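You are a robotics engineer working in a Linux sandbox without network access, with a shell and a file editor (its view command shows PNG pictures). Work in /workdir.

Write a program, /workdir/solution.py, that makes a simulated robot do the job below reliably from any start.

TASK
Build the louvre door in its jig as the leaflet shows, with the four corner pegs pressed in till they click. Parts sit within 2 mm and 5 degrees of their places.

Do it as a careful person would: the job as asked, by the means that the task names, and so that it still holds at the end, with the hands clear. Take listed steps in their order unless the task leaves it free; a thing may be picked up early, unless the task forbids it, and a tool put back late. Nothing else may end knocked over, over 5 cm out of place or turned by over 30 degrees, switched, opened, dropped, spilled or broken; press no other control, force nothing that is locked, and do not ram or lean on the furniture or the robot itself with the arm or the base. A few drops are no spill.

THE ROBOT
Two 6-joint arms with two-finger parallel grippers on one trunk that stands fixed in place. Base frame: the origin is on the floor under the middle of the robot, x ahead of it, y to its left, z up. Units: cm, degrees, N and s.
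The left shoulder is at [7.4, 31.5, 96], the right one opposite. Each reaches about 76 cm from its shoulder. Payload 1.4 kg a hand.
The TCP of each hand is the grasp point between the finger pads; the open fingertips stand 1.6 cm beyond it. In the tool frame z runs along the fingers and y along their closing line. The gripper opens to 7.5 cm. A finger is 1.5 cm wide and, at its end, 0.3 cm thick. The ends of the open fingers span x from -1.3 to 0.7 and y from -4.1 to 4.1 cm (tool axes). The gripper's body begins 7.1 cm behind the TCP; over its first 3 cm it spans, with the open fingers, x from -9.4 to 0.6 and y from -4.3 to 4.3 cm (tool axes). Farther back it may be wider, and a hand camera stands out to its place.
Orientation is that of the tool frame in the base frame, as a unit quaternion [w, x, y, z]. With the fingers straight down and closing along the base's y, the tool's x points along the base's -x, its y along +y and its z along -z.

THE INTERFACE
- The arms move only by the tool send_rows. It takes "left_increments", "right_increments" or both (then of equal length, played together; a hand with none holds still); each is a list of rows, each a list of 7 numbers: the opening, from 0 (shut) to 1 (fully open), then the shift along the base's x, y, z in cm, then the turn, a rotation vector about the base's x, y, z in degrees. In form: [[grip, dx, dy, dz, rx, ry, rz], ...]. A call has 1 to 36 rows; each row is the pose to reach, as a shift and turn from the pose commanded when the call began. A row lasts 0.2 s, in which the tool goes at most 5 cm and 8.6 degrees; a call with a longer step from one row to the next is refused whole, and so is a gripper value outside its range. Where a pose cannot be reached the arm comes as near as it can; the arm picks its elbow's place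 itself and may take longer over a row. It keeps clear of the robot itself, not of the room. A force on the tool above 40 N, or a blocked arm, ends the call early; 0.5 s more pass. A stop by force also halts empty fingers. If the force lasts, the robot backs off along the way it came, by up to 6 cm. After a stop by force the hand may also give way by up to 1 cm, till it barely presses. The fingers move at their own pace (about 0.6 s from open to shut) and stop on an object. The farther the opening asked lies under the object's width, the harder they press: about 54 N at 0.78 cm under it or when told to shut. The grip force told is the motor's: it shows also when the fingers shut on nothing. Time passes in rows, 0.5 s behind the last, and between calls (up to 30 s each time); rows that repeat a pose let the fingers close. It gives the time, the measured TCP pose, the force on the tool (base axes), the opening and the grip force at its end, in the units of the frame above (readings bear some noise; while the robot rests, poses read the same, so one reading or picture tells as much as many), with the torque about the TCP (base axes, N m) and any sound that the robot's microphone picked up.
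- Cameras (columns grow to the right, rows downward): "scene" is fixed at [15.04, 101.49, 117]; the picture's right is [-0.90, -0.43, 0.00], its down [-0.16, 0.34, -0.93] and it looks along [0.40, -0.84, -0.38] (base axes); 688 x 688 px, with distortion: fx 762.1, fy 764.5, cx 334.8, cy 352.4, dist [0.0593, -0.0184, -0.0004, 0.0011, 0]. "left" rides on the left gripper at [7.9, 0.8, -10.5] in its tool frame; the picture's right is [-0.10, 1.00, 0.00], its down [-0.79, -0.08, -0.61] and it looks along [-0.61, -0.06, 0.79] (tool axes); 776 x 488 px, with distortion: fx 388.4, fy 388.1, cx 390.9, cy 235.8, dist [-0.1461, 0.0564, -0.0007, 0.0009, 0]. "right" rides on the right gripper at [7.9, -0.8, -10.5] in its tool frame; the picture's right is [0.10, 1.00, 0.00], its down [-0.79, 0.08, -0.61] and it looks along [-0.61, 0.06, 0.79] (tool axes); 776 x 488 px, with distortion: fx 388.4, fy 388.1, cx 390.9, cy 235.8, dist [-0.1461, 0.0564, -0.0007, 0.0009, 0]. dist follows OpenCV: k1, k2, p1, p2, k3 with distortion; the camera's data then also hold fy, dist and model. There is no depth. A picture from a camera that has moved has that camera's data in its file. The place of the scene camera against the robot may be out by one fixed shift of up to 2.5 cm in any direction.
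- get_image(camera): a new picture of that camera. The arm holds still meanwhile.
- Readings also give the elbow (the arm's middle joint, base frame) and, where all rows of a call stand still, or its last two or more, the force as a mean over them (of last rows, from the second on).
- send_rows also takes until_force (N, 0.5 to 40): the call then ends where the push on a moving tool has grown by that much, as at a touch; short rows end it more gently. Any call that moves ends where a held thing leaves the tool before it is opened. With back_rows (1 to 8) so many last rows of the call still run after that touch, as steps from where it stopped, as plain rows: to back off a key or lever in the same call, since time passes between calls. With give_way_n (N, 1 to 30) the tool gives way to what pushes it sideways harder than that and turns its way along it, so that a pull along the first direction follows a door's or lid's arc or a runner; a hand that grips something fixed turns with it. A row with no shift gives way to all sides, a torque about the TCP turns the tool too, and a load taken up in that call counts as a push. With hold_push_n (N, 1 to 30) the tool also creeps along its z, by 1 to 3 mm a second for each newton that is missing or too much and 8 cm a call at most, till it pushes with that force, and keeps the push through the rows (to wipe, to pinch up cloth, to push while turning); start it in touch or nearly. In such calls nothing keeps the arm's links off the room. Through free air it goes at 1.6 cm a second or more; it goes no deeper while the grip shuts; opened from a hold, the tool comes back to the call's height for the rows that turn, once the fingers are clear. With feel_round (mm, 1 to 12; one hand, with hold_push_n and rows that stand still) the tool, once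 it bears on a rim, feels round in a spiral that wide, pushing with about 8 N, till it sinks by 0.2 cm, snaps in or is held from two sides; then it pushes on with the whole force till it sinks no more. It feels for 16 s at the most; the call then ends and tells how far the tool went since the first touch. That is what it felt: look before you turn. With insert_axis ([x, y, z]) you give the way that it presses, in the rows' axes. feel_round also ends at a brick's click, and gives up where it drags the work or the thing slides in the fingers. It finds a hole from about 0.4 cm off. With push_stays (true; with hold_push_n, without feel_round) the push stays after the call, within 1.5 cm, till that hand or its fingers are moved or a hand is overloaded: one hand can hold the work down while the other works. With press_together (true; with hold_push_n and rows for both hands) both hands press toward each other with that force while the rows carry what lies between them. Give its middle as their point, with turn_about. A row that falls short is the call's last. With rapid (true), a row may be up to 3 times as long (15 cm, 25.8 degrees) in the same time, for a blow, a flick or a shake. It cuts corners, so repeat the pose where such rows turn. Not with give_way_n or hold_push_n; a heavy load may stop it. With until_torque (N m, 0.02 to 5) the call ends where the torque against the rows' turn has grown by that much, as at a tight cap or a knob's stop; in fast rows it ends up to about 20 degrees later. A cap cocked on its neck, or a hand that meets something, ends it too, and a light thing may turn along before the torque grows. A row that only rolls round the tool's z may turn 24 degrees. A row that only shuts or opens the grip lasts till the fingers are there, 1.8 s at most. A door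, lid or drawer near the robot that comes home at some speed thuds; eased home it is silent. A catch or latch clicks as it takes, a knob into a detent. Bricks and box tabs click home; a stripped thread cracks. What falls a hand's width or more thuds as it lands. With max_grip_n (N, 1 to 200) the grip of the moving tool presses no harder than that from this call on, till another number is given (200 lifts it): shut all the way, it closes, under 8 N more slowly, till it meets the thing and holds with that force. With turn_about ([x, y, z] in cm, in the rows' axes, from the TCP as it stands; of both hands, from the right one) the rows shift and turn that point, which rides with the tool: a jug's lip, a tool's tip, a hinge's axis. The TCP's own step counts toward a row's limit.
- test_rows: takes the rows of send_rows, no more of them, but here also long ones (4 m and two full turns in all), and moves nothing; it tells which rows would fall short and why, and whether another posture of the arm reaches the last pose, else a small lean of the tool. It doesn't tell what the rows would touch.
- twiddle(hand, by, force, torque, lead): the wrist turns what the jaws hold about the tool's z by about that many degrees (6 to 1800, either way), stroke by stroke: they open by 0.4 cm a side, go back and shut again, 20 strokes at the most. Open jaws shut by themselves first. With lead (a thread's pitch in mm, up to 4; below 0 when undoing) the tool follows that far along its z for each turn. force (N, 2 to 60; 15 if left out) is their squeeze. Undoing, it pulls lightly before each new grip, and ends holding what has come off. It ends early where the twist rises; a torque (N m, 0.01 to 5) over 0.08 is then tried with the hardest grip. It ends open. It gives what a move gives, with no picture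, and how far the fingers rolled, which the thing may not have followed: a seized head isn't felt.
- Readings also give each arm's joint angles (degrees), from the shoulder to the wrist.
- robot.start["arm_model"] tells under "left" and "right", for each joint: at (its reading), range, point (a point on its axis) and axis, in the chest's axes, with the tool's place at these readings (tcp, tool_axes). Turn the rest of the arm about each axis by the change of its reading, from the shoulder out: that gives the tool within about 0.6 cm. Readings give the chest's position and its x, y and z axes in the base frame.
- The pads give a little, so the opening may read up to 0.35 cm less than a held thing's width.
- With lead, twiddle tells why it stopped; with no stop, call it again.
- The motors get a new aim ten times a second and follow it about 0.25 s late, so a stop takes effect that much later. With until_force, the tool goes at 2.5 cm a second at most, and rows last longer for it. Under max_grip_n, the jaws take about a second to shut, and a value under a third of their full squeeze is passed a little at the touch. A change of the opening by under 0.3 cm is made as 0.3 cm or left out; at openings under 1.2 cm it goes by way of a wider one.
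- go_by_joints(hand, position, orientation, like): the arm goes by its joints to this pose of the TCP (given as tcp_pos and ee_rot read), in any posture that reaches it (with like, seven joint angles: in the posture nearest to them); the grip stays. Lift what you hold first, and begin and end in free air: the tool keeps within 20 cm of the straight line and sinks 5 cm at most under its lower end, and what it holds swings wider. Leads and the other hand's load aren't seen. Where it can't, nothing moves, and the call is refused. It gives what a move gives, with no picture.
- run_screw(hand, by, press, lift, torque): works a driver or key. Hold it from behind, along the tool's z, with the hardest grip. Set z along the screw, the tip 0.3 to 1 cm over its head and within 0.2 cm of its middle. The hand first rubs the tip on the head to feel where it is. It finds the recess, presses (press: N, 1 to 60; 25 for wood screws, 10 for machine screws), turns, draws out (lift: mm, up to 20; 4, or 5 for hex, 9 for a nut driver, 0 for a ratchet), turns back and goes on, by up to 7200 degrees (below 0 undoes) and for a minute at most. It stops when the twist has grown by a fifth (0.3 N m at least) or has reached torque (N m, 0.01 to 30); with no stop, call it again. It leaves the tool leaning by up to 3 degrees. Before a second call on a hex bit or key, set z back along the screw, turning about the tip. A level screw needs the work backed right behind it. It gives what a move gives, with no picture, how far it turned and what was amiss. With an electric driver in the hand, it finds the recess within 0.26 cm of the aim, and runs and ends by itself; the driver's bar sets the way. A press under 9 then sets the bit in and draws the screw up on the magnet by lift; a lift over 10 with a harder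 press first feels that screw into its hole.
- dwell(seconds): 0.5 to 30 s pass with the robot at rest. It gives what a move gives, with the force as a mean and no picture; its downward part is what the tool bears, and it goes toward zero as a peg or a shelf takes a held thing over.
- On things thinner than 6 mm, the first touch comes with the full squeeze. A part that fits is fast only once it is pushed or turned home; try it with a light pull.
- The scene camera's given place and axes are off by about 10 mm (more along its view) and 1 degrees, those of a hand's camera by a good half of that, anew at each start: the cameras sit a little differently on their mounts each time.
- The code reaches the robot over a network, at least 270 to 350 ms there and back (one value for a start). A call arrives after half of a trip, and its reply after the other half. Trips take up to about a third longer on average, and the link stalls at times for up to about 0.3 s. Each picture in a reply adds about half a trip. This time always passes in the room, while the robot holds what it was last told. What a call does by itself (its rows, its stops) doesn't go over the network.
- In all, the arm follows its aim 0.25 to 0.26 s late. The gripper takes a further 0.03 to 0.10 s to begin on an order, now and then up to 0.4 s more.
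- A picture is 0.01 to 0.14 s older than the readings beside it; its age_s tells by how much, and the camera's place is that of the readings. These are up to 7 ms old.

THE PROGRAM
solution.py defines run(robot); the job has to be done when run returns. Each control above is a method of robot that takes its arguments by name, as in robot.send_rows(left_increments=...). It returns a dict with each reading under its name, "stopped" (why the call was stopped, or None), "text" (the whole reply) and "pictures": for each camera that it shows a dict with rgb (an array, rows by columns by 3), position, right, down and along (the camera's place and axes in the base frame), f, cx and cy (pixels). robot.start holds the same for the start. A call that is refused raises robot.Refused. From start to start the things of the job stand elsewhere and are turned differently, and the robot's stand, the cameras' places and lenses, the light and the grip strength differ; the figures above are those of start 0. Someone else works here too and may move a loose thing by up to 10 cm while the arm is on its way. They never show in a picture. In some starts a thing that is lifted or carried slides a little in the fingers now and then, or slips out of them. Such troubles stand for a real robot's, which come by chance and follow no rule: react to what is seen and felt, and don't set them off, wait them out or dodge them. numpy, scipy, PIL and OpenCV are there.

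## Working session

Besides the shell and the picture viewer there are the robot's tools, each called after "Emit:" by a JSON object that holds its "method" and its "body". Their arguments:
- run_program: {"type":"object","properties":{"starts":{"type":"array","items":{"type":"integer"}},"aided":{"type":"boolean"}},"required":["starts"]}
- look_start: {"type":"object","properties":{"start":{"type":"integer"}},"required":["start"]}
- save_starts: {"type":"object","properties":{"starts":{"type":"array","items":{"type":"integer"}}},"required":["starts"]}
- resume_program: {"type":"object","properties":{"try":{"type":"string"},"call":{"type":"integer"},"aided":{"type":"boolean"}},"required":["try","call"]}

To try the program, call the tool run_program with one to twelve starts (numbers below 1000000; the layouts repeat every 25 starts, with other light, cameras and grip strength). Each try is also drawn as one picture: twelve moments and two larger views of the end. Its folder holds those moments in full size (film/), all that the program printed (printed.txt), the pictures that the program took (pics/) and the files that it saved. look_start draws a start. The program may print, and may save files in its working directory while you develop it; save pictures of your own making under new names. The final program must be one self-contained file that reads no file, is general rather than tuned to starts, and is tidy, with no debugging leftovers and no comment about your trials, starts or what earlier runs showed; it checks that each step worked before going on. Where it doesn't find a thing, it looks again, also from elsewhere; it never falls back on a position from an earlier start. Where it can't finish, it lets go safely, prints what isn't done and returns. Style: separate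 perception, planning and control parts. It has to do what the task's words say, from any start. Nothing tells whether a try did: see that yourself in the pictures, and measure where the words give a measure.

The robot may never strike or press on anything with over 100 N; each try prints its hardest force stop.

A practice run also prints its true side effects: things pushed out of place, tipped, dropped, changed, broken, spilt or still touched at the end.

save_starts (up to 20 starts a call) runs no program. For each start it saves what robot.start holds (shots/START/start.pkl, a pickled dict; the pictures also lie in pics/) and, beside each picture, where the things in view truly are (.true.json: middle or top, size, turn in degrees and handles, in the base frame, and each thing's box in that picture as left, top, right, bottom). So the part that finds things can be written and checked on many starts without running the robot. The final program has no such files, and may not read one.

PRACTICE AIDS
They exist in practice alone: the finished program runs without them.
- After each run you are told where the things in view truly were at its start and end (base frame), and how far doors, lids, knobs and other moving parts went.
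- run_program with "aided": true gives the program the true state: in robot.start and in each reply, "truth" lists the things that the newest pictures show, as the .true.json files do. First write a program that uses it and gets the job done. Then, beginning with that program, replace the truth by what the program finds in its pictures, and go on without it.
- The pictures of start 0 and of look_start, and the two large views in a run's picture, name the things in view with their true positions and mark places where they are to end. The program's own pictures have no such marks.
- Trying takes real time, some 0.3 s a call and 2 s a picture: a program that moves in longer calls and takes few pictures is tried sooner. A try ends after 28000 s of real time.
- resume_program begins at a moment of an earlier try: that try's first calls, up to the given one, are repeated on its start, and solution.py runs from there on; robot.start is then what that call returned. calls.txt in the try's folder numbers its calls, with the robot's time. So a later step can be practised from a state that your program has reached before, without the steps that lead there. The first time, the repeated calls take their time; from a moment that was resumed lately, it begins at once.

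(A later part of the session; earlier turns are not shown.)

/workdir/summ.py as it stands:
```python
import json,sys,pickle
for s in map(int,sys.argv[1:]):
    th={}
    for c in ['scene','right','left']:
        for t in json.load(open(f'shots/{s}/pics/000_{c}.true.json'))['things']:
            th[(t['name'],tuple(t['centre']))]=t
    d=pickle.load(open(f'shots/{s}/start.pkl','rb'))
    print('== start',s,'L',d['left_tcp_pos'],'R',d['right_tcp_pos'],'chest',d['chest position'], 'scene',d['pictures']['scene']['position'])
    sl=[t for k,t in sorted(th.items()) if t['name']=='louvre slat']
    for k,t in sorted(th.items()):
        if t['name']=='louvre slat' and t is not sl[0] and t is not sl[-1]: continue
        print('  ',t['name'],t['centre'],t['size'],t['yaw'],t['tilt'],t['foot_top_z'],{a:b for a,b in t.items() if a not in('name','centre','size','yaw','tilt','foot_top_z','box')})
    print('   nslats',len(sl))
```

View /workdir/pics/m1.png

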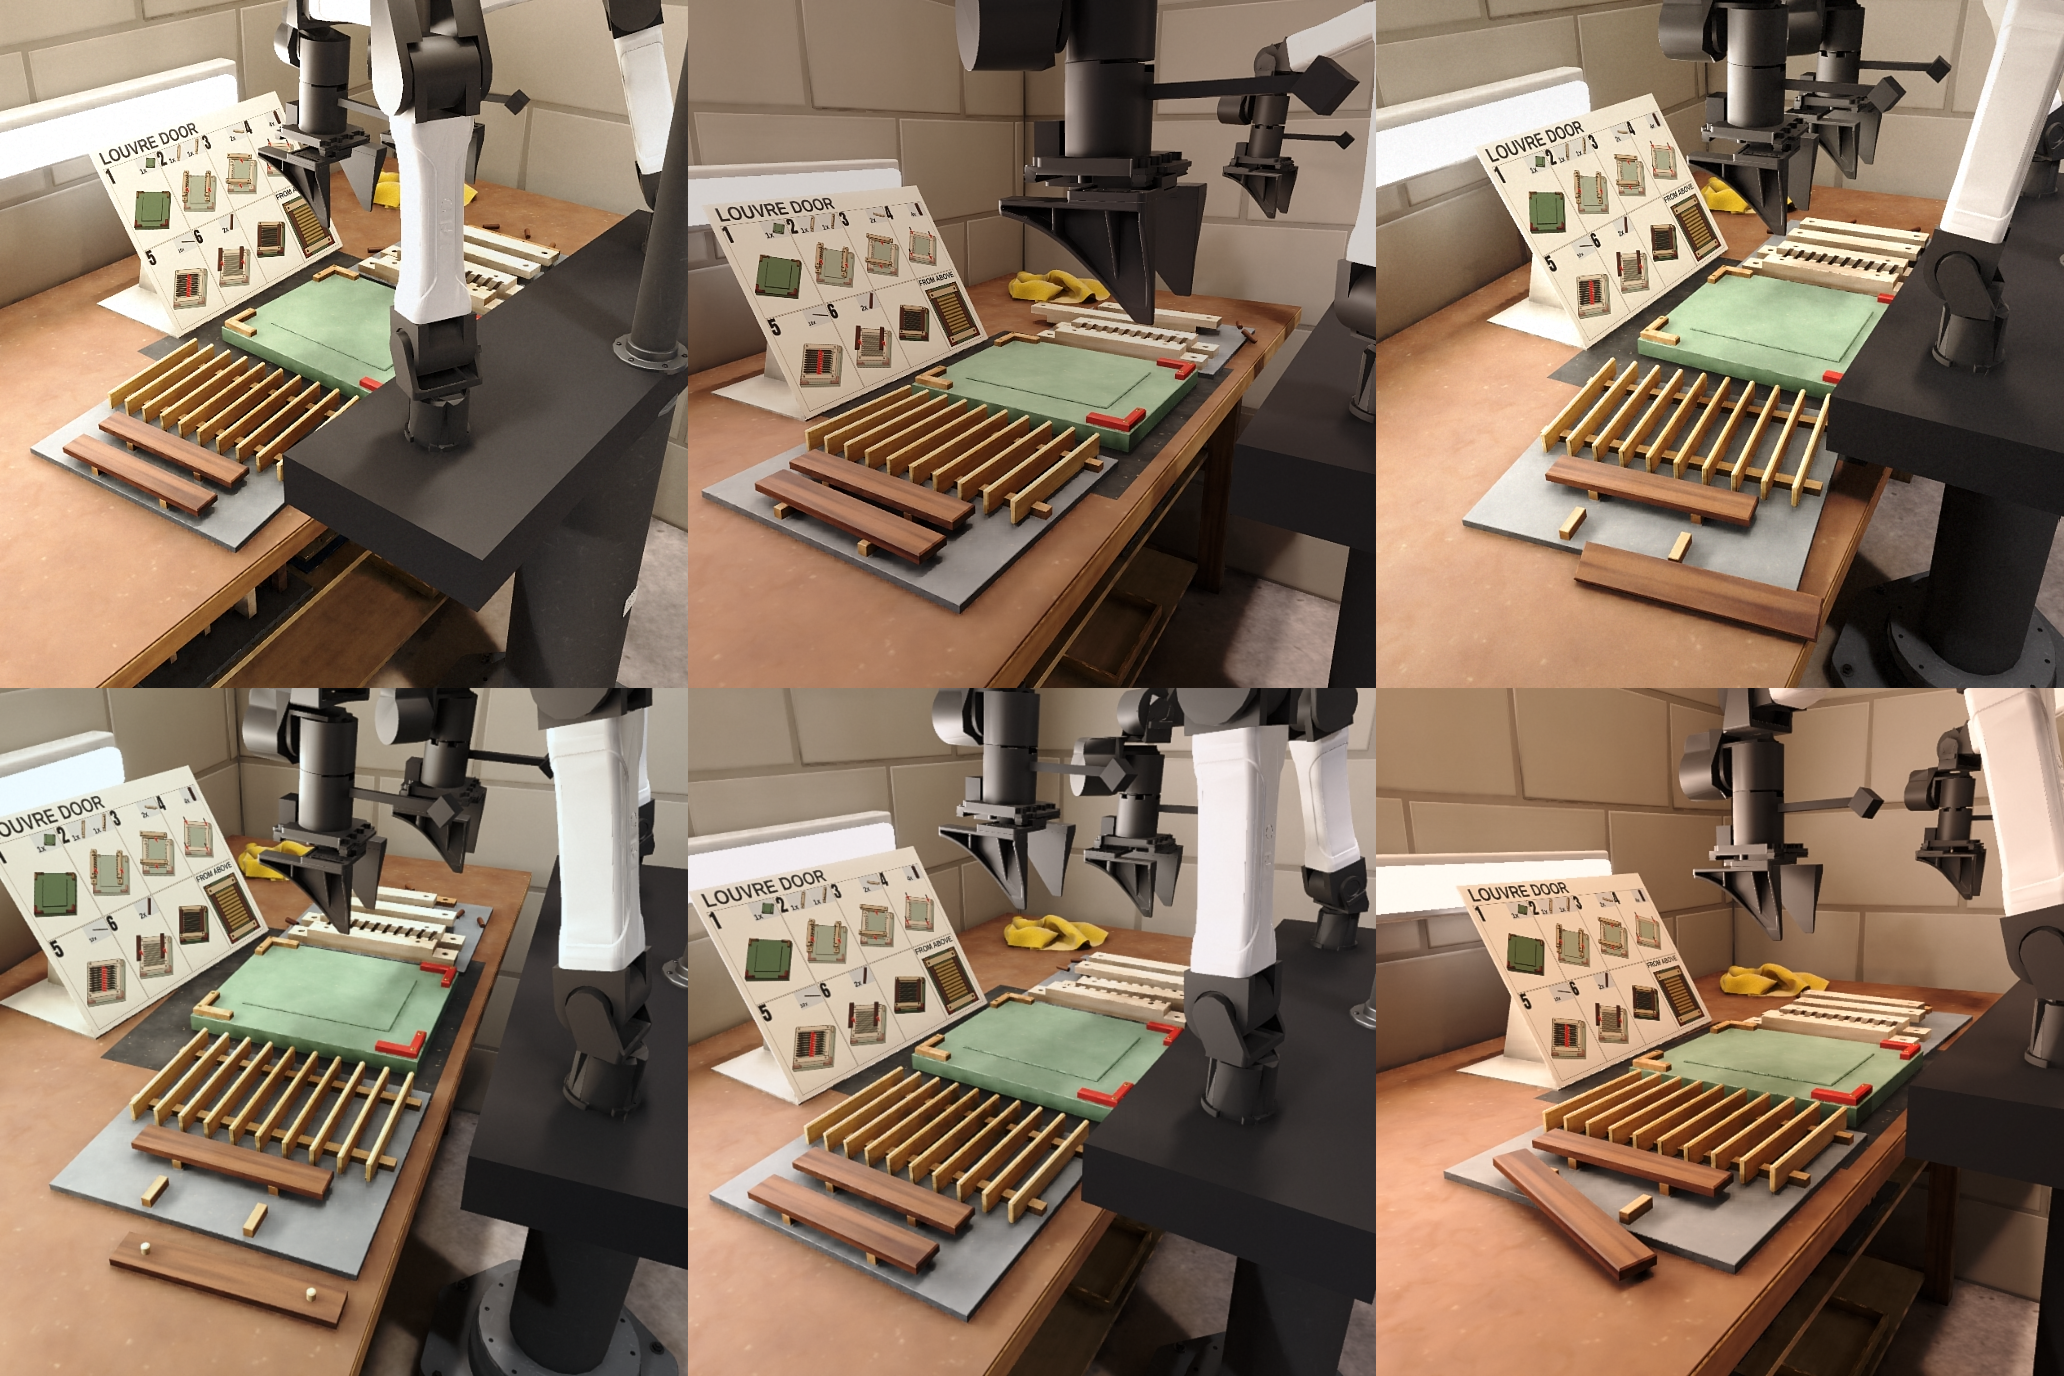

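```bash
cd /workdir; python3 summ.py 12 13 14 15 16 17 18 19 20 21 22 23 24 25 26 | sed 's/\[3.4, 21.6, 1.9\]//; s/\[23.0, 3.6, 2.8\]//; s/\[3.6, 29.0, 2.8\]//; s/\[17.3, 0.6, 2.6\]//; s/\[26.6, 32.2, 3.6\]//; s/{}//'
python3 -c "
from PIL import Image
im=Image.open('shots/7/pics/000_scene.png').crop((0,170,310,430)).resize((1550,1300),Image.LANCZOS); im.save('pics/leaf.png')
"
```

```text
== start 12 L [29.25, 26.36, 98.66] R [27.17, -1.48, 96.62] chest [0.0, 0.0, 96.01] scene [-19.95 122.31 135.55]
   cover strip [27.6, 54.4, 76.0]  96.0 1 [74.8, 77.2] 
   cover strip [35.1, 60.1, 76.0]  -85.0 0 [75.1, 77.0] 
   lapped rail [36.5, -24.8, 76.3]  -3.0 0 [74.9, 77.7] 
   lapped rail [44.0, -17.9, 76.3]  176.0 0 [74.9, 77.7] 
   left slotted stile [37.5, -5.4, 76.3]  -93.0 0 [74.9, 77.7] 
   louvre jig [37.5, 14.0, 75.8]  -90.0 0 [74.0, 77.6] 
   louvre slat [22.7, 41.3, 76.4]  -85.0 0 [75.1, 77.7] 
   louvre slat [47.5, 43.4, 76.4]  -85.0 0 [75.1, 77.7] 
   right slotted stile [37.1, -11.8, 76.3]  -93.0 0 [74.9, 77.7] 
   nslats 9
== start 13 L [24.48, 48.46, 101.24] R [27.39, -44.11, 98.89] chest [-0.0, -0.0, 96.01] scene [  9.53 114.44 143.14]
   cover strip [53.3, 49.9, 76.0]  -89.0 0 [75.1, 77.0] 
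   cover strip [53.4, 44.1, 76.0]  -89.0 0 [75.1, 77.0] 
   lapped rail [52.5, -34.9, 76.3]  0.0 0 [74.9, 77.7] 
   lapped rail [52.5, -28.5, 76.3]  0.0 0 [74.9, 77.7] 
   left slotted stile [52.5, -15.5, 76.3]  -90.0 0 [74.9, 77.7] 
   louvre jig [52.5, 4.0, 75.8]  -90.0 0 [74.0, 77.6] 
   louvre slat [39.6, 32.0, 76.4]  -89.0 0 [75.1, 77.7] 
   louvre slat [64.4, 32.4, 76.4]  -89.0 0 [75.1, 77.7] 
   right slotted stile [52.5, -21.9, 76.3]  -90.0 0 [74.9, 77.7] 
   nslats 9
== start 14 L [25.18, 47.7, 96.63] R [31.51, -10.97, 96.59] chest [-0.01, -0.01, 96.01] scene [-27.54  53.14 123.56]
   cover strip [40.6, 39.4, 76.0]  -92.0 0 [75.1, 77.0] 
   cover strip [40.7, 45.2, 76.0]  -92.0 0 [75.1, 77.0] 
   lapped rail [39.5, -35.2, 76.3]  -6.0 0 [74.9, 77.7] 
   lapped rail [41.8, -40.6, 76.3]  -5.0 0 [74.9, 77.7] 
   left slotted stile [43.4, -21.2, 76.3]  -95.0 0 [74.9, 77.7] 
   louvre jig [42.5, -1.0, 75.8]  -90.0 0 [74.0, 77.6] 
   louvre slat [26.3, 27.9, 76.4]  -92.0 0 [75.1, 77.7] 
   louvre slat [51.1, 27.2, 76.4]  -92.0 0 [75.1, 77.7] 
   right slotted stile [42.9, -27.6, 76.3]  -95.0 0 [74.9, 77.7] 
   nslats 9
== start 15 L [26.03, 46.69, 96.49] R [29.35, -15.82, 101.4] chest [-0.0, 0.01, 96.0] scene [-31.98  95.93 122.15]
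   cover strip [48.3, 38.7, 76.0]  -93.0 0 [75.1, 77.0] 
   cover strip [48.6, 44.5, 76.0]  -93.0 0 [75.1, 77.0] 
   lapped rail [44.3, -34.6, 76.3]  175.0 0 [74.9, 77.7] 
   lapped rail [47.8, -41.8, 76.3]  -2.0 0 [74.9, 77.7] 
   left slotted stile [48.3, -22.4, 76.3]  -92.0 0 [74.9, 77.7] 
   louvre jig [47.5, -1.0, 75.8]  -90.0 0 [74.0, 77.6] 
   louvre slat [33.8, 27.5, 76.4]  -93.0 0 [75.1, 77.7] 
   louvre slat [58.6, 26.3, 76.4]  -93.0 0 [75.1, 77.7] 
   right slotted stile [48.1, -28.8, 76.3]  -92.0 0 [74.9, 77.7] 
   nslats 9
== start 16 L [29.65, 34.0, 102.55] R [27.27, 1.59, 96.61] chest [0.0, 0.0, 96.02] scene [-47.09  99.63 138.99]
   cover strip [36.6, 53.9, 76.0]  -94.0 0 [75.1, 77.0] 
   cover strip [37.0, 59.7, 76.0]  -94.0 0 [75.1, 77.0] 
   lapped rail [35.0, -18.3, 76.3]  1.0 0 [74.9, 77.7] 
   lapped rail [44.1, -23.7, 76.3]  -178.0 0 [74.9, 77.7] 
   left slotted stile [34.9, -5.3, 76.3]  -89.0 0 [74.9, 77.7] 
   louvre jig [37.5, 14.0, 75.8]  -90.0 0 [74.0, 77.6] 
   louvre slat [21.8, 43.0, 76.4]  -94.0 0 [75.1, 77.7] 
   louvre slat [46.5, 41.2, 76.4]  -94.0 0 [75.1, 77.7] 
   right slotted stile [34.9, -11.7, 76.3]  -89.0 0 [74.9, 77.7] 
   nslats 9
== start 17 L [32.05, 42.2, 96.59] R [27.43, -0.56, 96.58] chest [0.0, -0.01, 96.0] scene [  1.61  97.2  122.44]
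   cover strip [31.8, 54.2, 76.0]  -95.0 0 [75.1, 77.0] 
   cover strip [32.3, 59.9, 76.0]  -95.0 0 [75.1, 77.0] 
   lapped rail [32.8, -19.1, 76.3]  2.0 0 [74.9, 77.7] 
   lapped rail [33.0, -25.5, 76.3]  2.0 0 [74.9, 77.7] 
   left slotted stile [32.4, -6.2, 76.3]  -88.0 0 [74.9, 77.7] 
   louvre jig [32.5, 14.0, 75.8]  -90.0 0 [74.0, 77.6] 
   louvre slat [16.8, 43.5, 76.4]  -95.0 0 [75.1, 77.7] 
   louvre slat [41.5, 41.3, 76.4]  -95.0 0 [75.1, 77.7] 
   right slotted stile [32.6, -12.5, 76.3]  -88.0 0 [74.9, 77.7] 
   nslats 9
== start 18 L [25.79, 46.69, 96.44] R [30.91, -12.68, 96.6] chest [-0.01, 0.01, 96.0] scene [  9.51 119.56 113.12]
   cover strip [52.0, 37.0, 76.0]  -95.0 0 [75.1, 77.0] 
   cover strip [52.5, 42.8, 76.0]  -95.0 0 [75.1, 77.0] 
   lapped rail [52.8, -34.5, 76.3]  1.0 0 [74.9, 77.7] 
   lapped rail [52.9, -40.9, 76.3]  1.0 0 [74.9, 77.7] 
   left slotted stile [52.5, -21.5, 76.3]  -89.0 0 [74.9, 77.7] 
   louvre jig [52.5, -1.0, 75.8]  -90.0 0 [74.0, 77.6] 
   louvre slat [37.0, 26.4, 76.4]  -95.0 0 [75.1, 77.7] 
   louvre slat [61.7, 24.2, 76.4]  -95.0 0 [75.1, 77.7] 
   right slotted stile [52.6, -27.9, 76.3]  -89.0 0 [74.9, 77.7] 
   nslats 9
== start 19 L [19.92, 52.23, 96.64] R [30.23, -39.31, 96.18] chest [-0.03, -0.0, 95.99] scene [ 28.32 105.9  125.82]
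   cover strip [30.7, 58.0, 75.6]  -125.0 6 [73.7, 77.4] 
   cover strip [54.3, 52.7, 75.6]  -87.0 4 [73.8, 77.3] 
   lapped rail [34.7, -36.9, 75.4]  -10.0 0 [74.0, 76.8] 
   lapped rail [43.9, -20.3, 76.3]  -8.0 0 [74.9, 77.7] 
   left slotted stile [42.2, -4.5, 76.3]  -92.0 0 [74.9, 77.7] 
   louvre jig [42.5, 14.0, 75.8]  -90.0 0 [74.0, 77.6] 
   louvre slat [28.5, 39.4, 76.4]  -87.0 0 [75.1, 77.7] 
   louvre slat [53.3, 40.7, 76.4]  -87.0 0 [75.1, 77.7] 
   right slotted stile [42.0, -10.9, 76.3]  -92.0 0 [74.9, 77.7] 
   nslats 9
== start 20 L [28.76, 27.23, 96.59] R [29.59, -40.39, 96.26] chest [-0.03, -0.01, 96.02] scene [ 11.85  97.39 114.58]
   cover strip [38.6, 49.0, 76.0]  -91.0 0 [75.1, 77.0] 
   cover strip [38.7, 54.8, 76.0]  -91.0 0 [75.1, 77.0] 
   lapped rail [37.4, -24.1, 76.3]  2.0 0 [74.9, 77.7] 
   lapped rail [37.6, -30.5, 76.3]  2.0 0 [74.9, 77.7] 
   left slotted stile [37.0, -11.1, 76.3]  -88.0 0 [74.9, 77.7] 
   louvre jig [37.5, 9.0, 75.8]  -90.0 0 [74.0, 77.6] 
   louvre slat [24.3, 37.4, 76.4]  -91.0 0 [75.1, 77.7] 
   louvre slat [49.1, 36.8, 76.4]  -91.0 0 [75.1, 77.7] 
   right slotted stile [37.2, -17.5, 76.3]  -88.0 0 [74.9, 77.7] 
   nslats 9
== start 21 L [30.26, 25.57, 100.62] R [30.75, -37.89, 96.45] chest [-0.01, -0.0, 96.0] scene [ 36.02 100.08 129.04]
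   cover strip [40.2, 54.8, 76.0]  -90.0 0 [75.1, 77.0] 
   cover strip [40.2, 60.6, 76.0]  -90.0 0 [75.1, 77.0] 
   lapped rail [41.1, -24.5, 76.3]  0.0 0 [74.9, 77.7] 
   lapped rail [41.1, -18.1, 76.3]  0.0 0 [74.9, 77.7] 
   left slotted stile [41.1, -5.1, 76.3]  -90.0 0 [74.9, 77.7] 
   louvre jig [42.5, 14.0, 75.8]  -90.0 0 [74.0, 77.6] 
   louvre slat [26.2, 43.0, 76.4]  -90.0 0 [75.1, 77.7] 
   louvre slat [51.0, 42.8, 76.4]  -90.0 0 [75.1, 77.7] 
   right slotted stile [41.1, -11.5, 76.3]  -90.0 0 [74.9, 77.7] 
   nslats 9
== start 22 L [31.32, 31.61, 96.53] R [26.85, -5.45, 101.11] chest [0.01, 0.01, 96.0] scene [ 17.72 -24.07 181.4 ]
   cover strip [35.9, 52.4, 76.0]  -86.0 0 [75.1, 77.0] 
   cover strip [36.3, 46.7, 76.0]  -86.0 0 [75.1, 77.0] 
   lapped rail [35.9, -31.4, 76.3]  0.0 0 [74.9, 77.7] 
   lapped rail [35.9, -25.0, 76.3]  0.0 0 [74.9, 77.7] 
   left slotted stile [35.9, -12.0, 76.3]  -90.0 0 [74.9, 77.7] 
   louvre jig [37.5, 9.0, 75.8]  -90.0 0 [74.0, 77.6] 
   louvre slat [23.2, 33.8, 76.4]  -86.0 0 [75.1, 77.7] 
   louvre slat [47.9, 35.5, 76.4]  -86.0 0 [75.1, 77.7] 
   right slotted stile [35.9, -18.4, 76.3]  -90.0 0 [74.9, 77.7] 
   nslats 9
== start 23 L [32.97, 26.72, 96.6] R [29.94, -40.17, 96.37] chest [-0.0, 0.01, 95.98] scene [ 26.6  101.22 123.13]
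   cover strip [46.5, 51.5, 76.0]  -86.0 0 [75.1, 77.0] 
   cover strip [53.1, 58.1, 76.0]  102.0 1 [74.8, 77.2] 
   lapped rail [48.4, -23.8, 76.3]  0.0 0 [74.9, 77.7] 
   lapped rail [48.4, -17.4, 76.3]  0.0 0 [74.9, 77.7] 
   left slotted stile [48.3, -4.4, 76.3]  -90.0 0 [74.9, 77.7] 
   louvre jig [47.5, 14.0, 75.8]  -90.0 0 [74.0, 77.6] 
   louvre slat [33.4, 38.7, 76.4]  -86.0 0 [75.1, 77.7] 
   louvre slat [58.1, 40.3, 76.4]  -86.0 0 [75.1, 77.7] 
   right slotted stile [48.3, -10.8, 76.3]  -90.0 0 [74.9, 77.7] 
   nslats 9
== start 24 L [29.16, 16.36, 99.64] R [32.27, -8.61, 96.6] chest [-0.02, 0.0, 95.99] scene [  0.32  90.6  115.43]
   cover strip [30.6, 48.9, 75.8]  -74.0 6 [73.7, 77.8] 
   cover strip [33.1, 41.6, 76.0]  -90.0 0 [75.1, 77.0] 
   lapped rail [32.5, -28.5, 76.3]  0.0 0 [74.9, 77.7] 
   left slotted stile [32.5, -15.5, 76.3]  -90.0 0 [74.9, 77.7] 
   louvre jig [32.5, 4.0, 75.8]  -90.0 0 [74.0, 77.6] 
   louvre slat [19.1, 29.8, 76.4]  -90.0 0 [75.1, 77.7] 
   louvre slat [47.0, 29.6, 76.4]  -90.0 0 [75.1, 77.7] 
   right slotted stile [32.5, -21.9, 76.3]  -90.0 0 [74.9, 77.7] 
   nslats 10
== start 25 L [20.82, 51.86, 96.76] R [27.23, -0.77, 96.67] chest [0.01, 0.0, 96.0] scene [  5.06  94.14 126.34]
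   cover strip [50.2, 60.4, 76.0]  -88.0 0 [75.1, 77.0] 
   cover strip [50.4, 54.6, 76.0]  -88.0 0 [75.1, 77.0] 
   lapped rail [52.5, -24.9, 76.3]  0.0 0 [74.9, 77.7] 
   lapped rail [52.5, -18.5, 76.3]  0.0 0 [74.9, 77.7] 
   left slotted stile [52.5, -5.5, 76.3]  -90.0 0 [74.9, 77.7] 
   louvre jig [48.6, 13.2, 75.8]  93.0 0 [74.0, 77.6] 
   louvre slat [36.8, 42.2, 76.4]  -88.0 0 [75.1, 77.7] 
   louvre slat [61.6, 43.1, 76.4]  -88.0 0 [75.1, 77.7] 
   right slotted stile [52.5, -11.9, 76.3]  -90.0 0 [74.9, 77.7] 
   nslats 9
== start 26 L [18.97, 52.61, 96.63] R [30.44, -38.14, 96.31] chest [0.01, -0.01, 96.01] scene [-13.16 126.99 131.  ]
   cover strip [41.0, 53.3, 76.0]  -92.0 0 [75.1, 77.0] 
   cover strip [48.2, 61.1, 75.7]  99.0 43 [73.3, 78.0] 
   lapped rail [39.5, -17.2, 76.3]  -175.0 0 [74.9, 77.7] 
   lapped rail [42.7, -24.0, 76.3]  3.0 0 [74.9, 77.7] 
   left slotted stile [41.6, -4.7, 76.3]  -87.0 0 [74.9, 77.7] 
   louvre jig [42.5, 14.0, 75.8]  -90.0 0 [74.0, 77.6] 
   louvre slat [26.7, 41.9, 76.4]  -92.0 0 [75.1, 77.7] 
   louvre slat [51.4, 41.0, 76.4]  -92.0 0 [75.1, 77.7] 
   right slotted stile [41.9, -11.1, 76.3]  -87.0 0 [74.9, 77.7] 
   nslats 9
```

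View /workdir/pics/leaf.png

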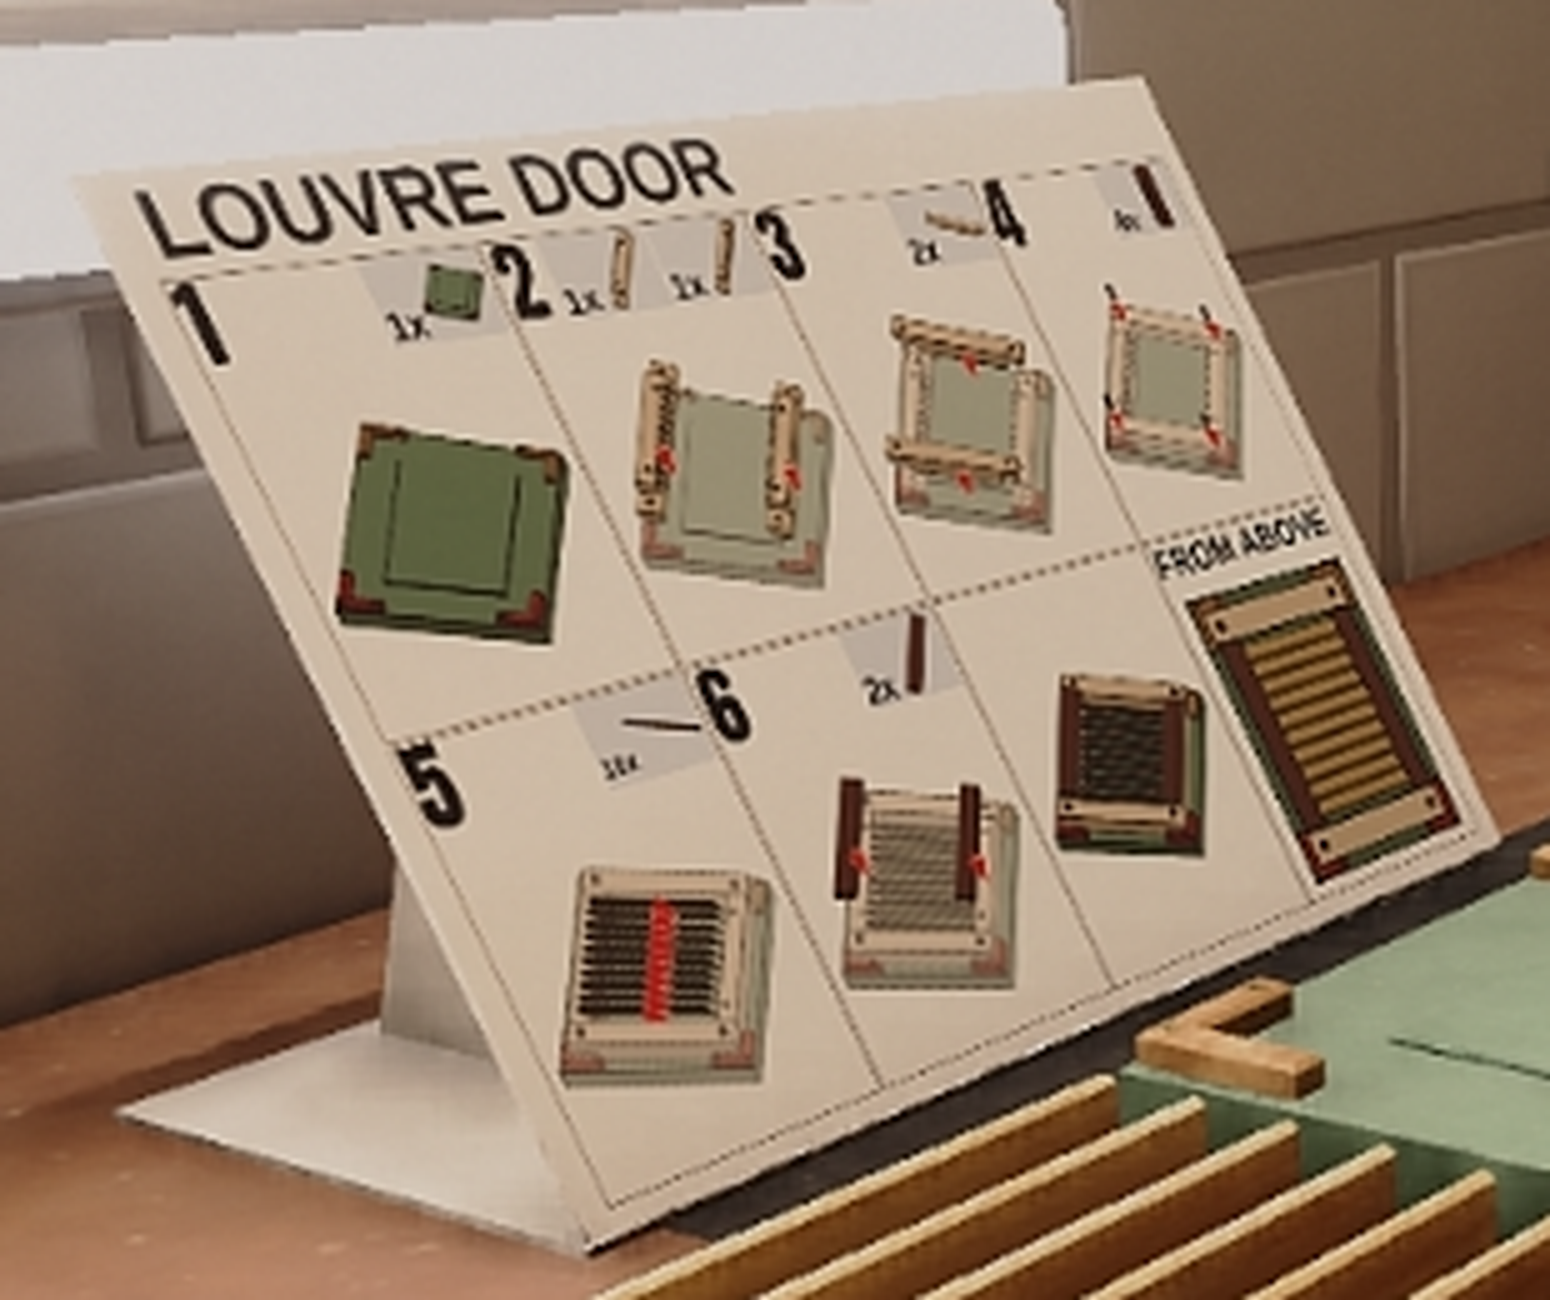

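```bash
cd /workdir; python3 -c "
from PIL import Image
W=Image.new('RGB',(776*3,488*4))
for i,s in enumerate([0,1,2,6,8,9,10,12,16,19,22,24]):
    W.paste(Image.open(f'shots/{s}/pics/000_right.png'),(776*(i%3),488*(i//3)))
W.save('pics/m0.png')
W=Image.new('RGB',(688*3,688*2))
for i,s in enumerate([12,14,19,22,23,24]):
    W.paste(Image.open(f'shots/{s}/pics/000_scene.png'),(688*(i%3),688*(i//3)))
W.save('pics/m1.png')
"
```

```text
(no output)
```

View /workdir/pics/m0.png

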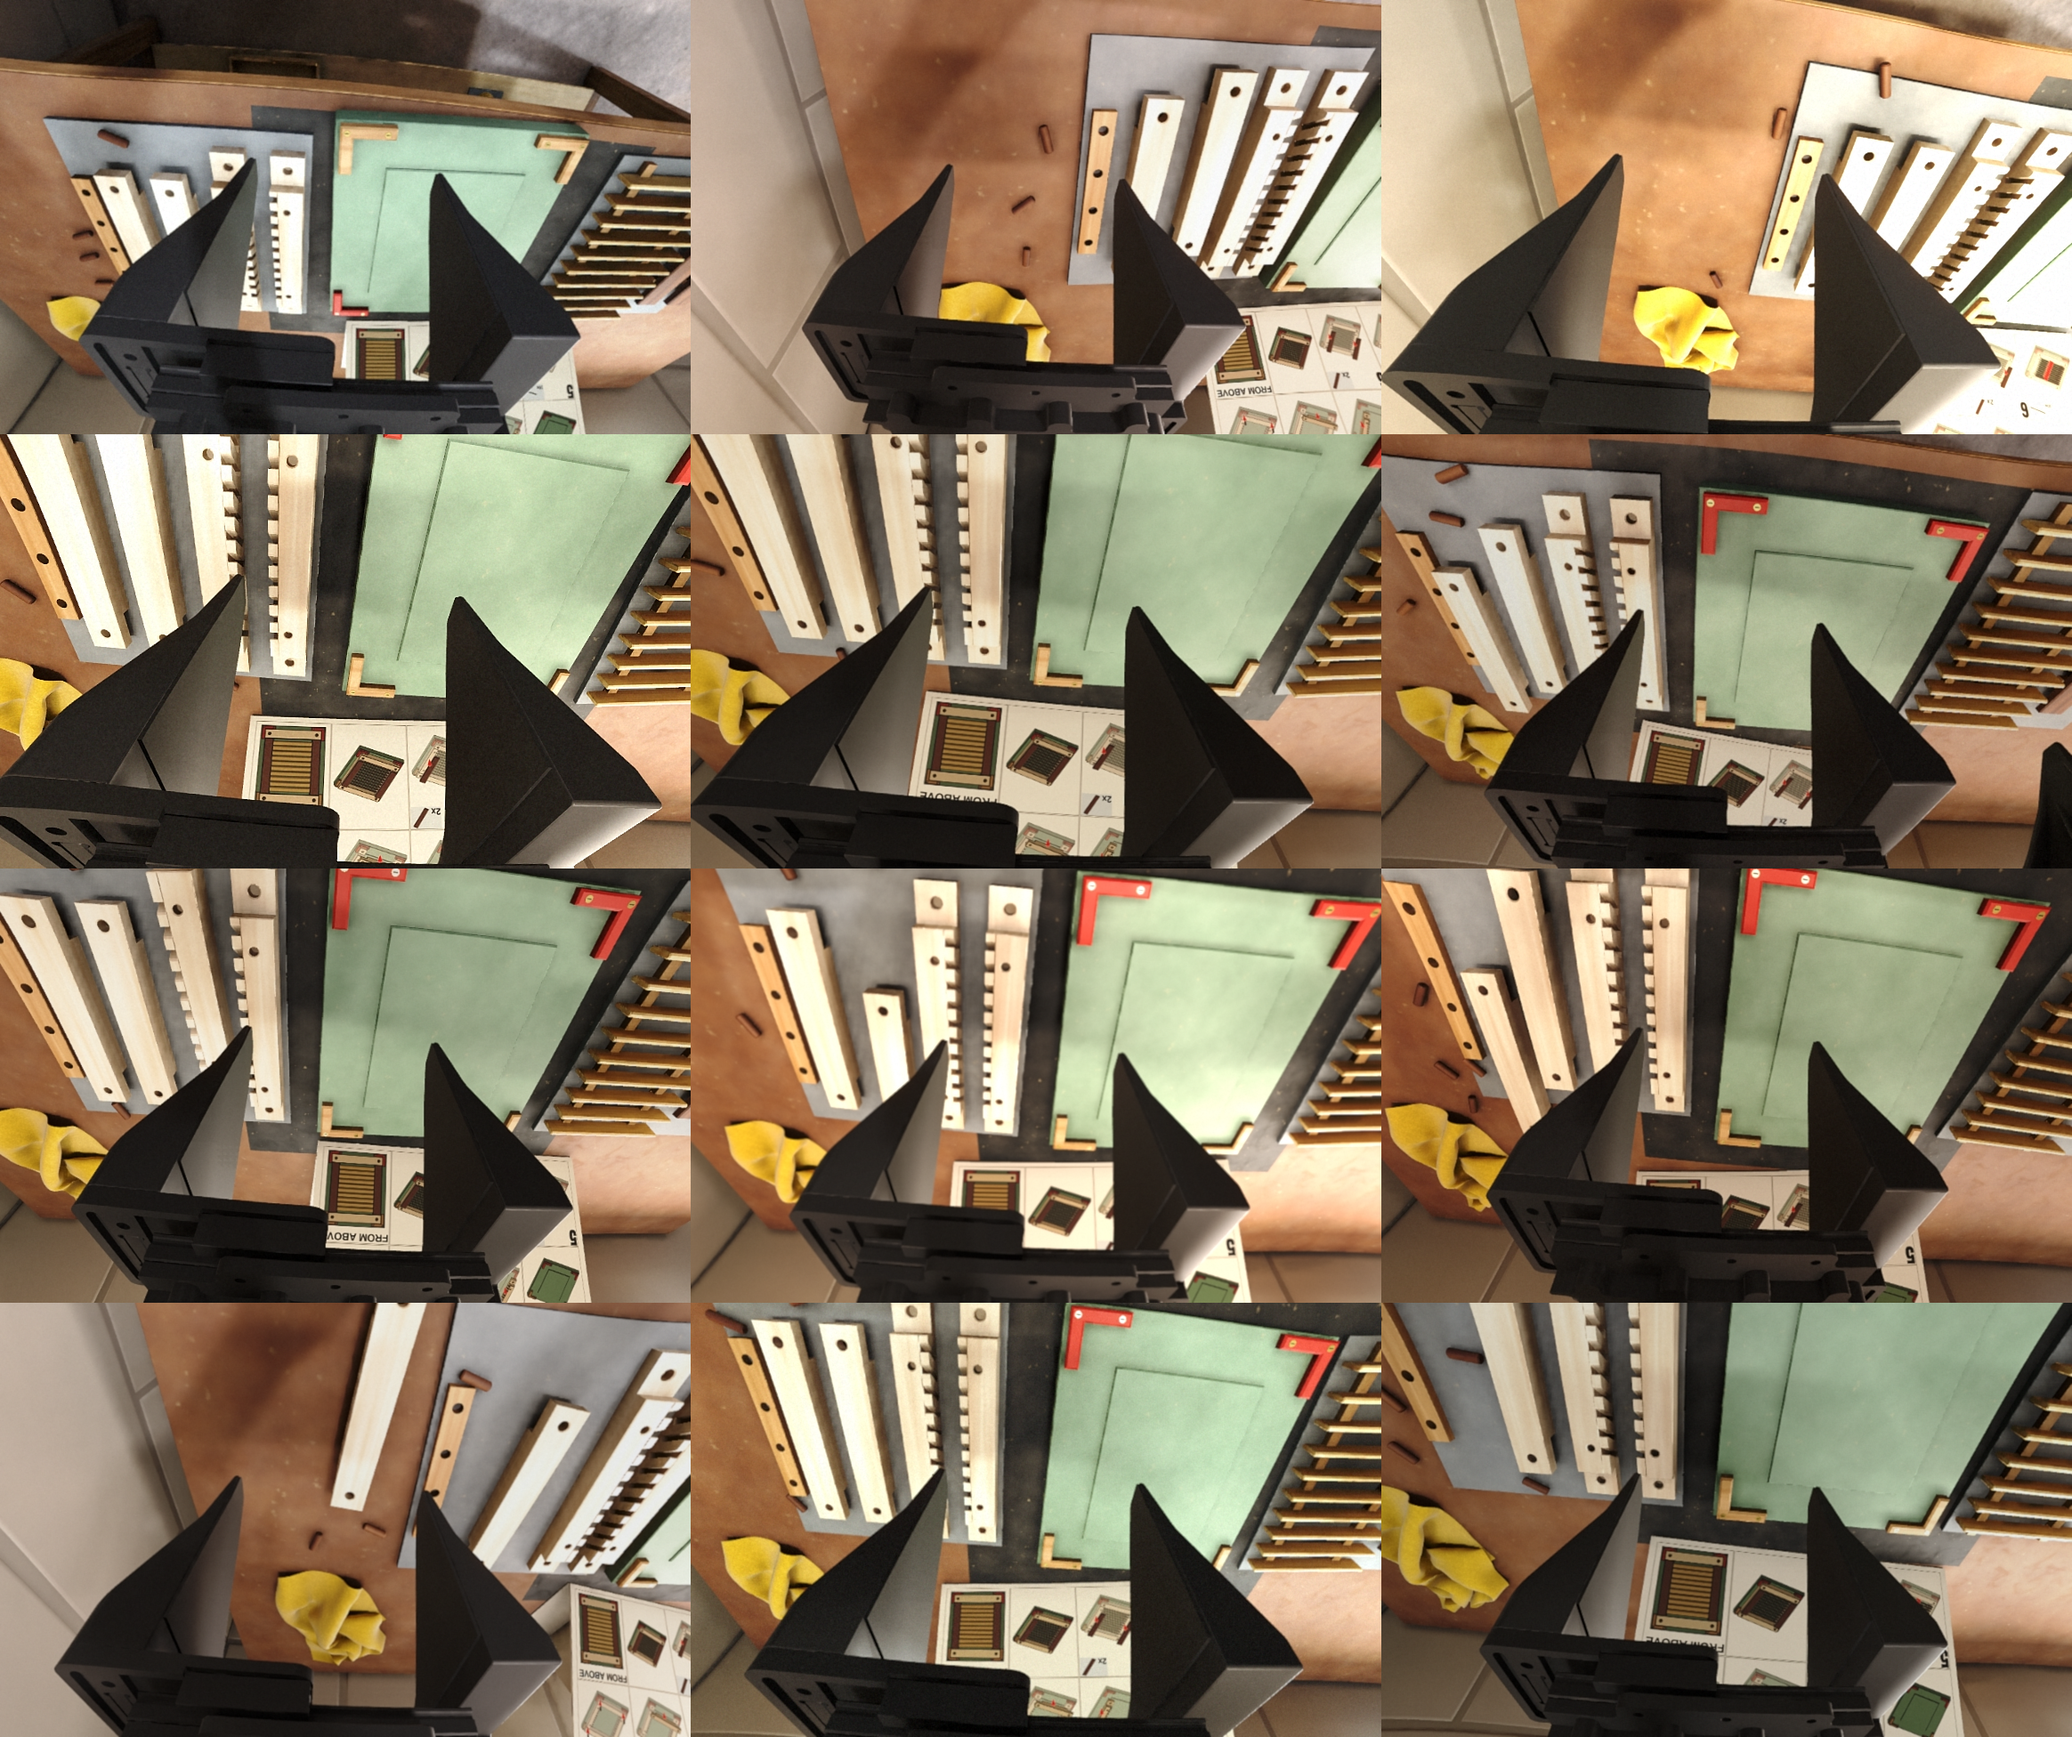

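View /workdir/pics/m1.png

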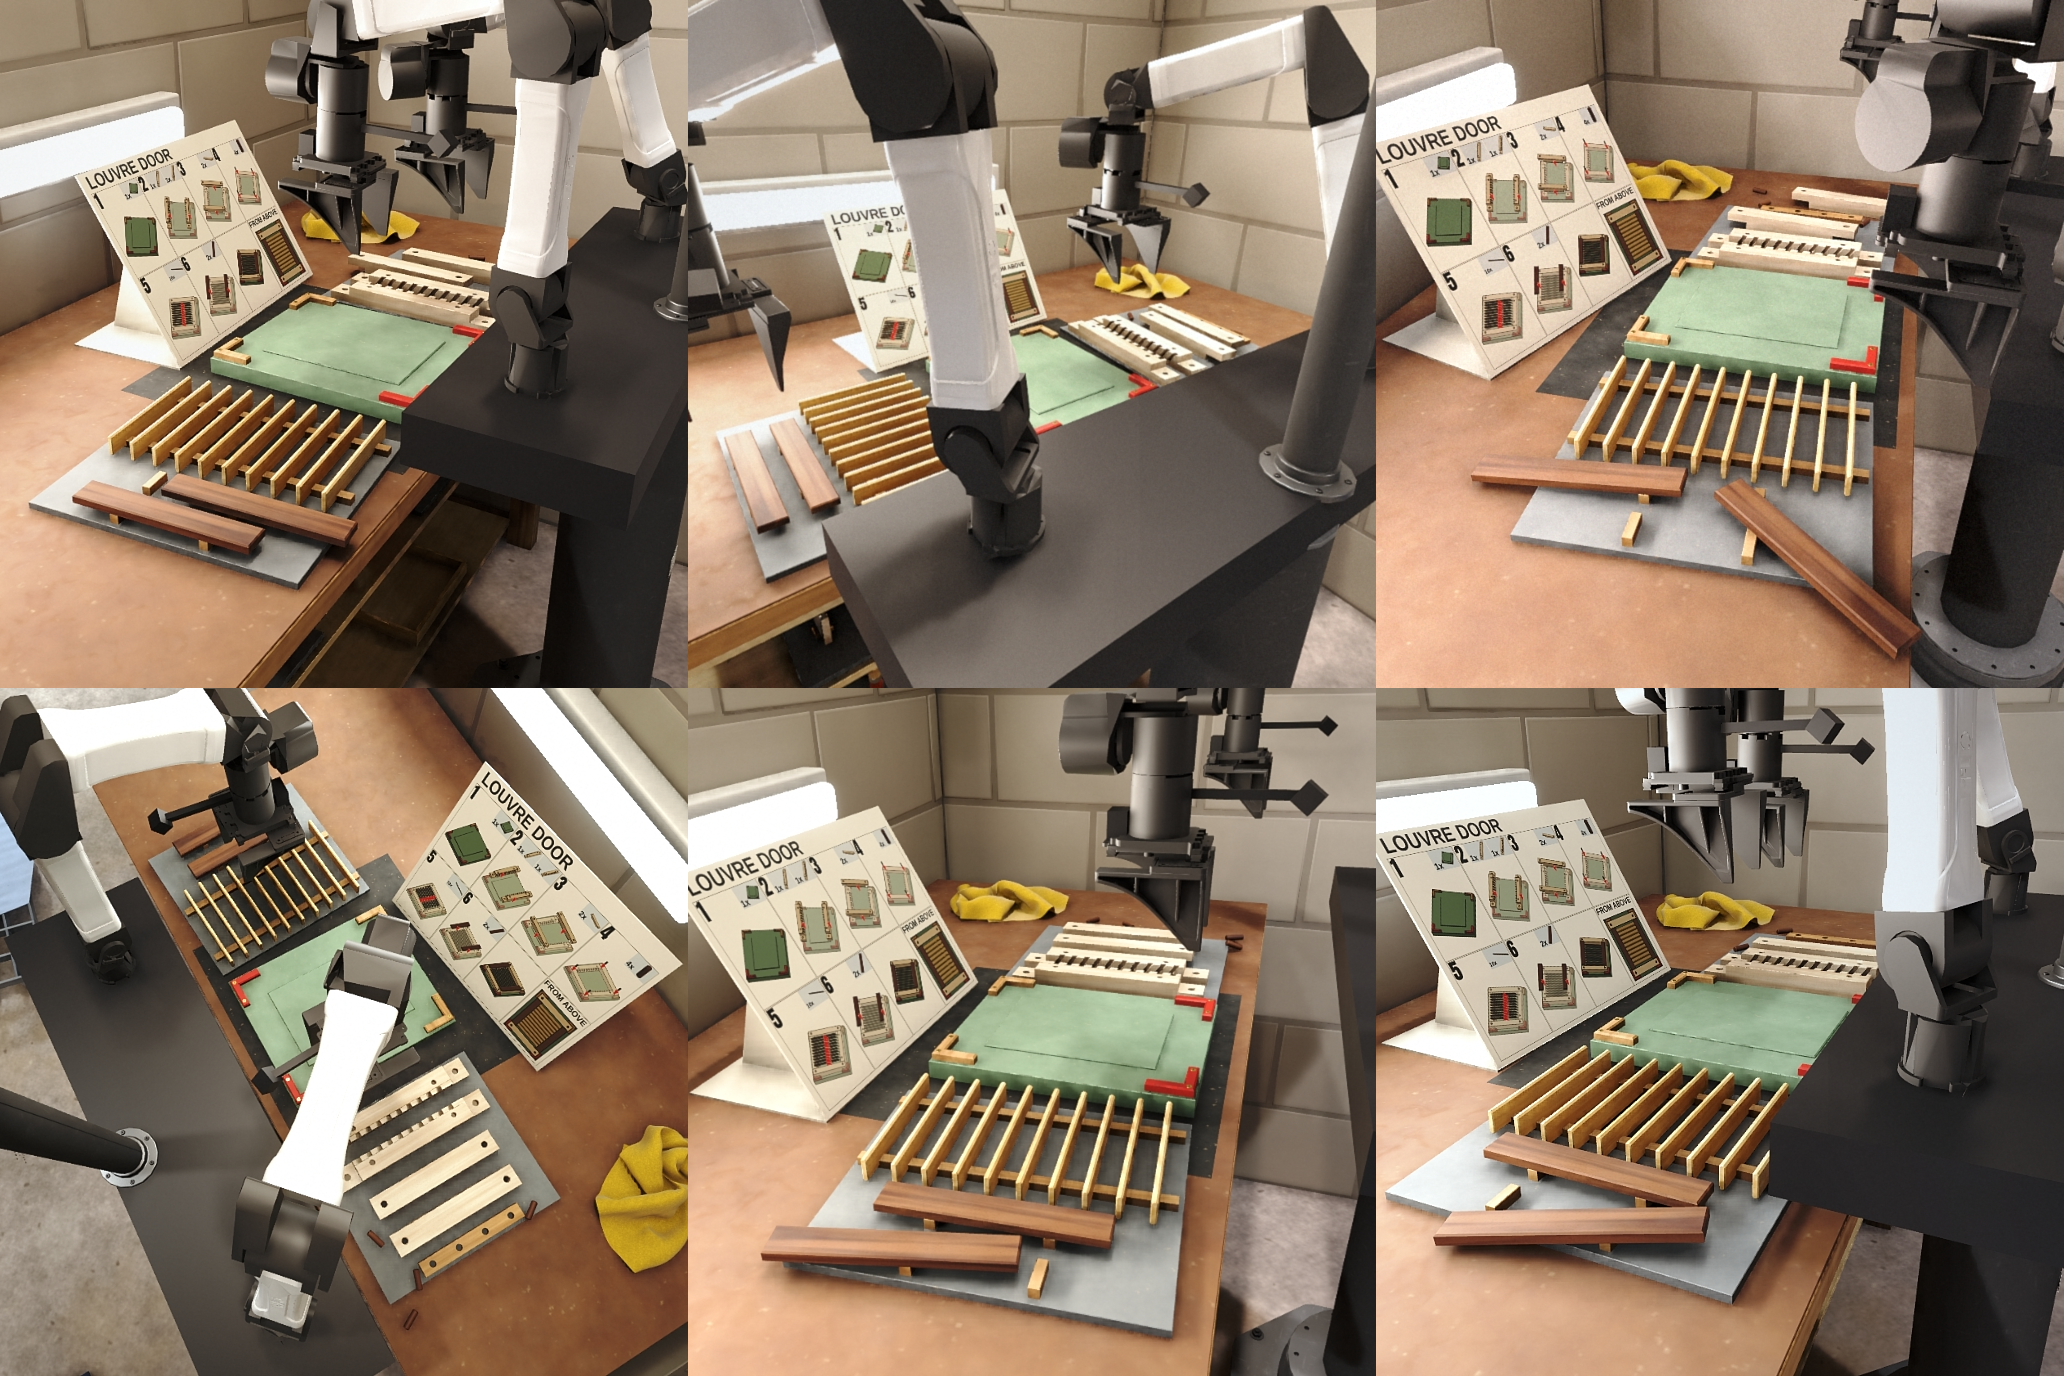

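```bash
mkdir -p /workdir/dev && cd /workdir && cat > dev/base0.py <<'E'
import numpy as np, pickle, time, cv2
from scipy.spatial.transform import Rotation as Rot
def q2R(q): return Rot.from_quat([q[1],q[2],q[3],q[0]]).as_matrix()
def rv(v): return Rot.from_rotvec(np.radians(v)).as_matrix()
def vr(R): return np.degrees(Rot.from_matrix(R).as_rotvec())
DOWN=np.diag([-1.,1,-1])
def ori(yaw=0,pitch=0,roll=0):
    # pitch>0: fingers point outward (camera side down)
    return rv([0,0,yaw])@rv([0,-pitch,0])@rv([roll,0,0])@DOWN
class Rig:
    def __init__(s,robot):
        s.r=robot; s.last=robot.start; s.log=[]
        s.cmd={h:[np.array(s.last[h+'_tcp_pos'],float),q2R(s.last[h+'_ee_rot'])] for h in('left','right')}
        s.grip={'left':1.,'right':1.}; s.n=0
    def pose(s,h): return np.array(s.last[h+'_tcp_pos'],float),q2R(s.last[h+'_ee_rot'])
    def move(s,h,p=None,R=None,grip=None,step=3.,astep=7.,hold=0,**kw):
        p0,R0=s.cmd[h]
        p=p0 if p is None else np.array(p,float); R=R0 if R is None else R
        if grip is not None: s.grip[h]=grip
        d=p-p0; w=vr(R@R0.T)
        n=int(max(1,np.ceil(np.linalg.norm(d)/step),np.ceil(np.linalg.norm(w)/astep)))
        rows=[[s.grip[h],*(d*k/n),*(w*k/n)] for k in range(1,n+1)]
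        rows+= [rows[-1]]*hold
        s.last=s.r.send_rows(**{h+'_increments':[[float(x) for x in r] for r in rows]},**kw)
        s.cmd[h]=[p,R]
        return s.last
    def pic(s,h):
        r=s.r.get_image(camera=h)
        rec={k:v for k,v in r.items() if k not in('pictures',)}
        rec['pic']=r['pictures'][h]; rec['cam']=h; rec['cmd']={k:(v[0].copy(),v[1].copy()) for k,v in s.cmd.items()}
        rec['read']={k:v for k,v in s.last.items() if k not in('pictures','truth')}
        pickle.dump(rec,open(f'p{s.n:03d}.pkl','wb')); s.n+=1
        return r
E
cat dev/base0.py > solution.py; cat >> solution.py <<'E'
def run(robot):
    g=Rig(robot)
    print([a for a in dir(robot) if not a.startswith('_')])
    t=time.time()
    r=g.move('left',[30,36,97],ori(0,-10)); print(r.keys(), r['text'], list(r.get('pictures',{})), time.time()-t)
    t=time.time(); r=g.pic('left'); print(r.keys(), r['text'], time.time()-t)
    print(r.get('truth'))
    def go(h,p,R,**k):
        r=g.move(h,p,R,**k); q,Q=g.pose(h)
        print(h,np.round(p,1),'err',np.round(q-p,2),np.round(vr(Q@R.T),2),r[h+'_joint angles'],r[h+'_contact_force'],r['stopped'], r['time'])
        if 'short' in r['text'] or r['stopped']: print(r['text'])
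        r=g.pic(h); print(g.n-1,[ (t['name'],t['centre'],t['size'],t['yaw'],t['tilt']) for t in r.get('truth',[]) if 'peg' in t['name']])
    go('left',[35,50,97],ori(0,-20))
    go('right',[36,-14,95],ori(0,-20))
    go('right',[36,-14,84],ori(0,-10))
    go('right',[28,-15,82],ori(0,0))
    go('right',[36,-15,80.5],ori(0,0))
    go('right',[36,-19,83],ori(90,0))
    go('right',[36,-12,81],ori(90,20))
    go('right',[36,-12,81],ori(-60,20))
    go('right',[36,-26,83],ori(0,0))
    go('right',[36,-36,83],ori(0,0))
    go('right',[36,-40,95],ori(0,-20))
    go('left',[34,9,97],ori(0,-20))
    go('left',[27,19,82],ori(0,0))
    go('left',[27,19,81],ori(-45,20))
    go('left',[48,19,82],ori(-45,0))
    go('left',[34,36,83],ori(0,0))
    go('left',[36,40,81],ori(-90,10))
    go('left',[34,50,82],ori(0,0))
    go('left',[34,50,97],ori(0,0))
    go('left',[42,16,97],ori(0,20))
    go('left',[44,9,92],ori(0,40))
    r=robot.test_rows(left_increments=[[1,10,0,0,0,0,0],[1,30,0,0,0,0,0]]); print(r)
E
```

```text
(no output)
```

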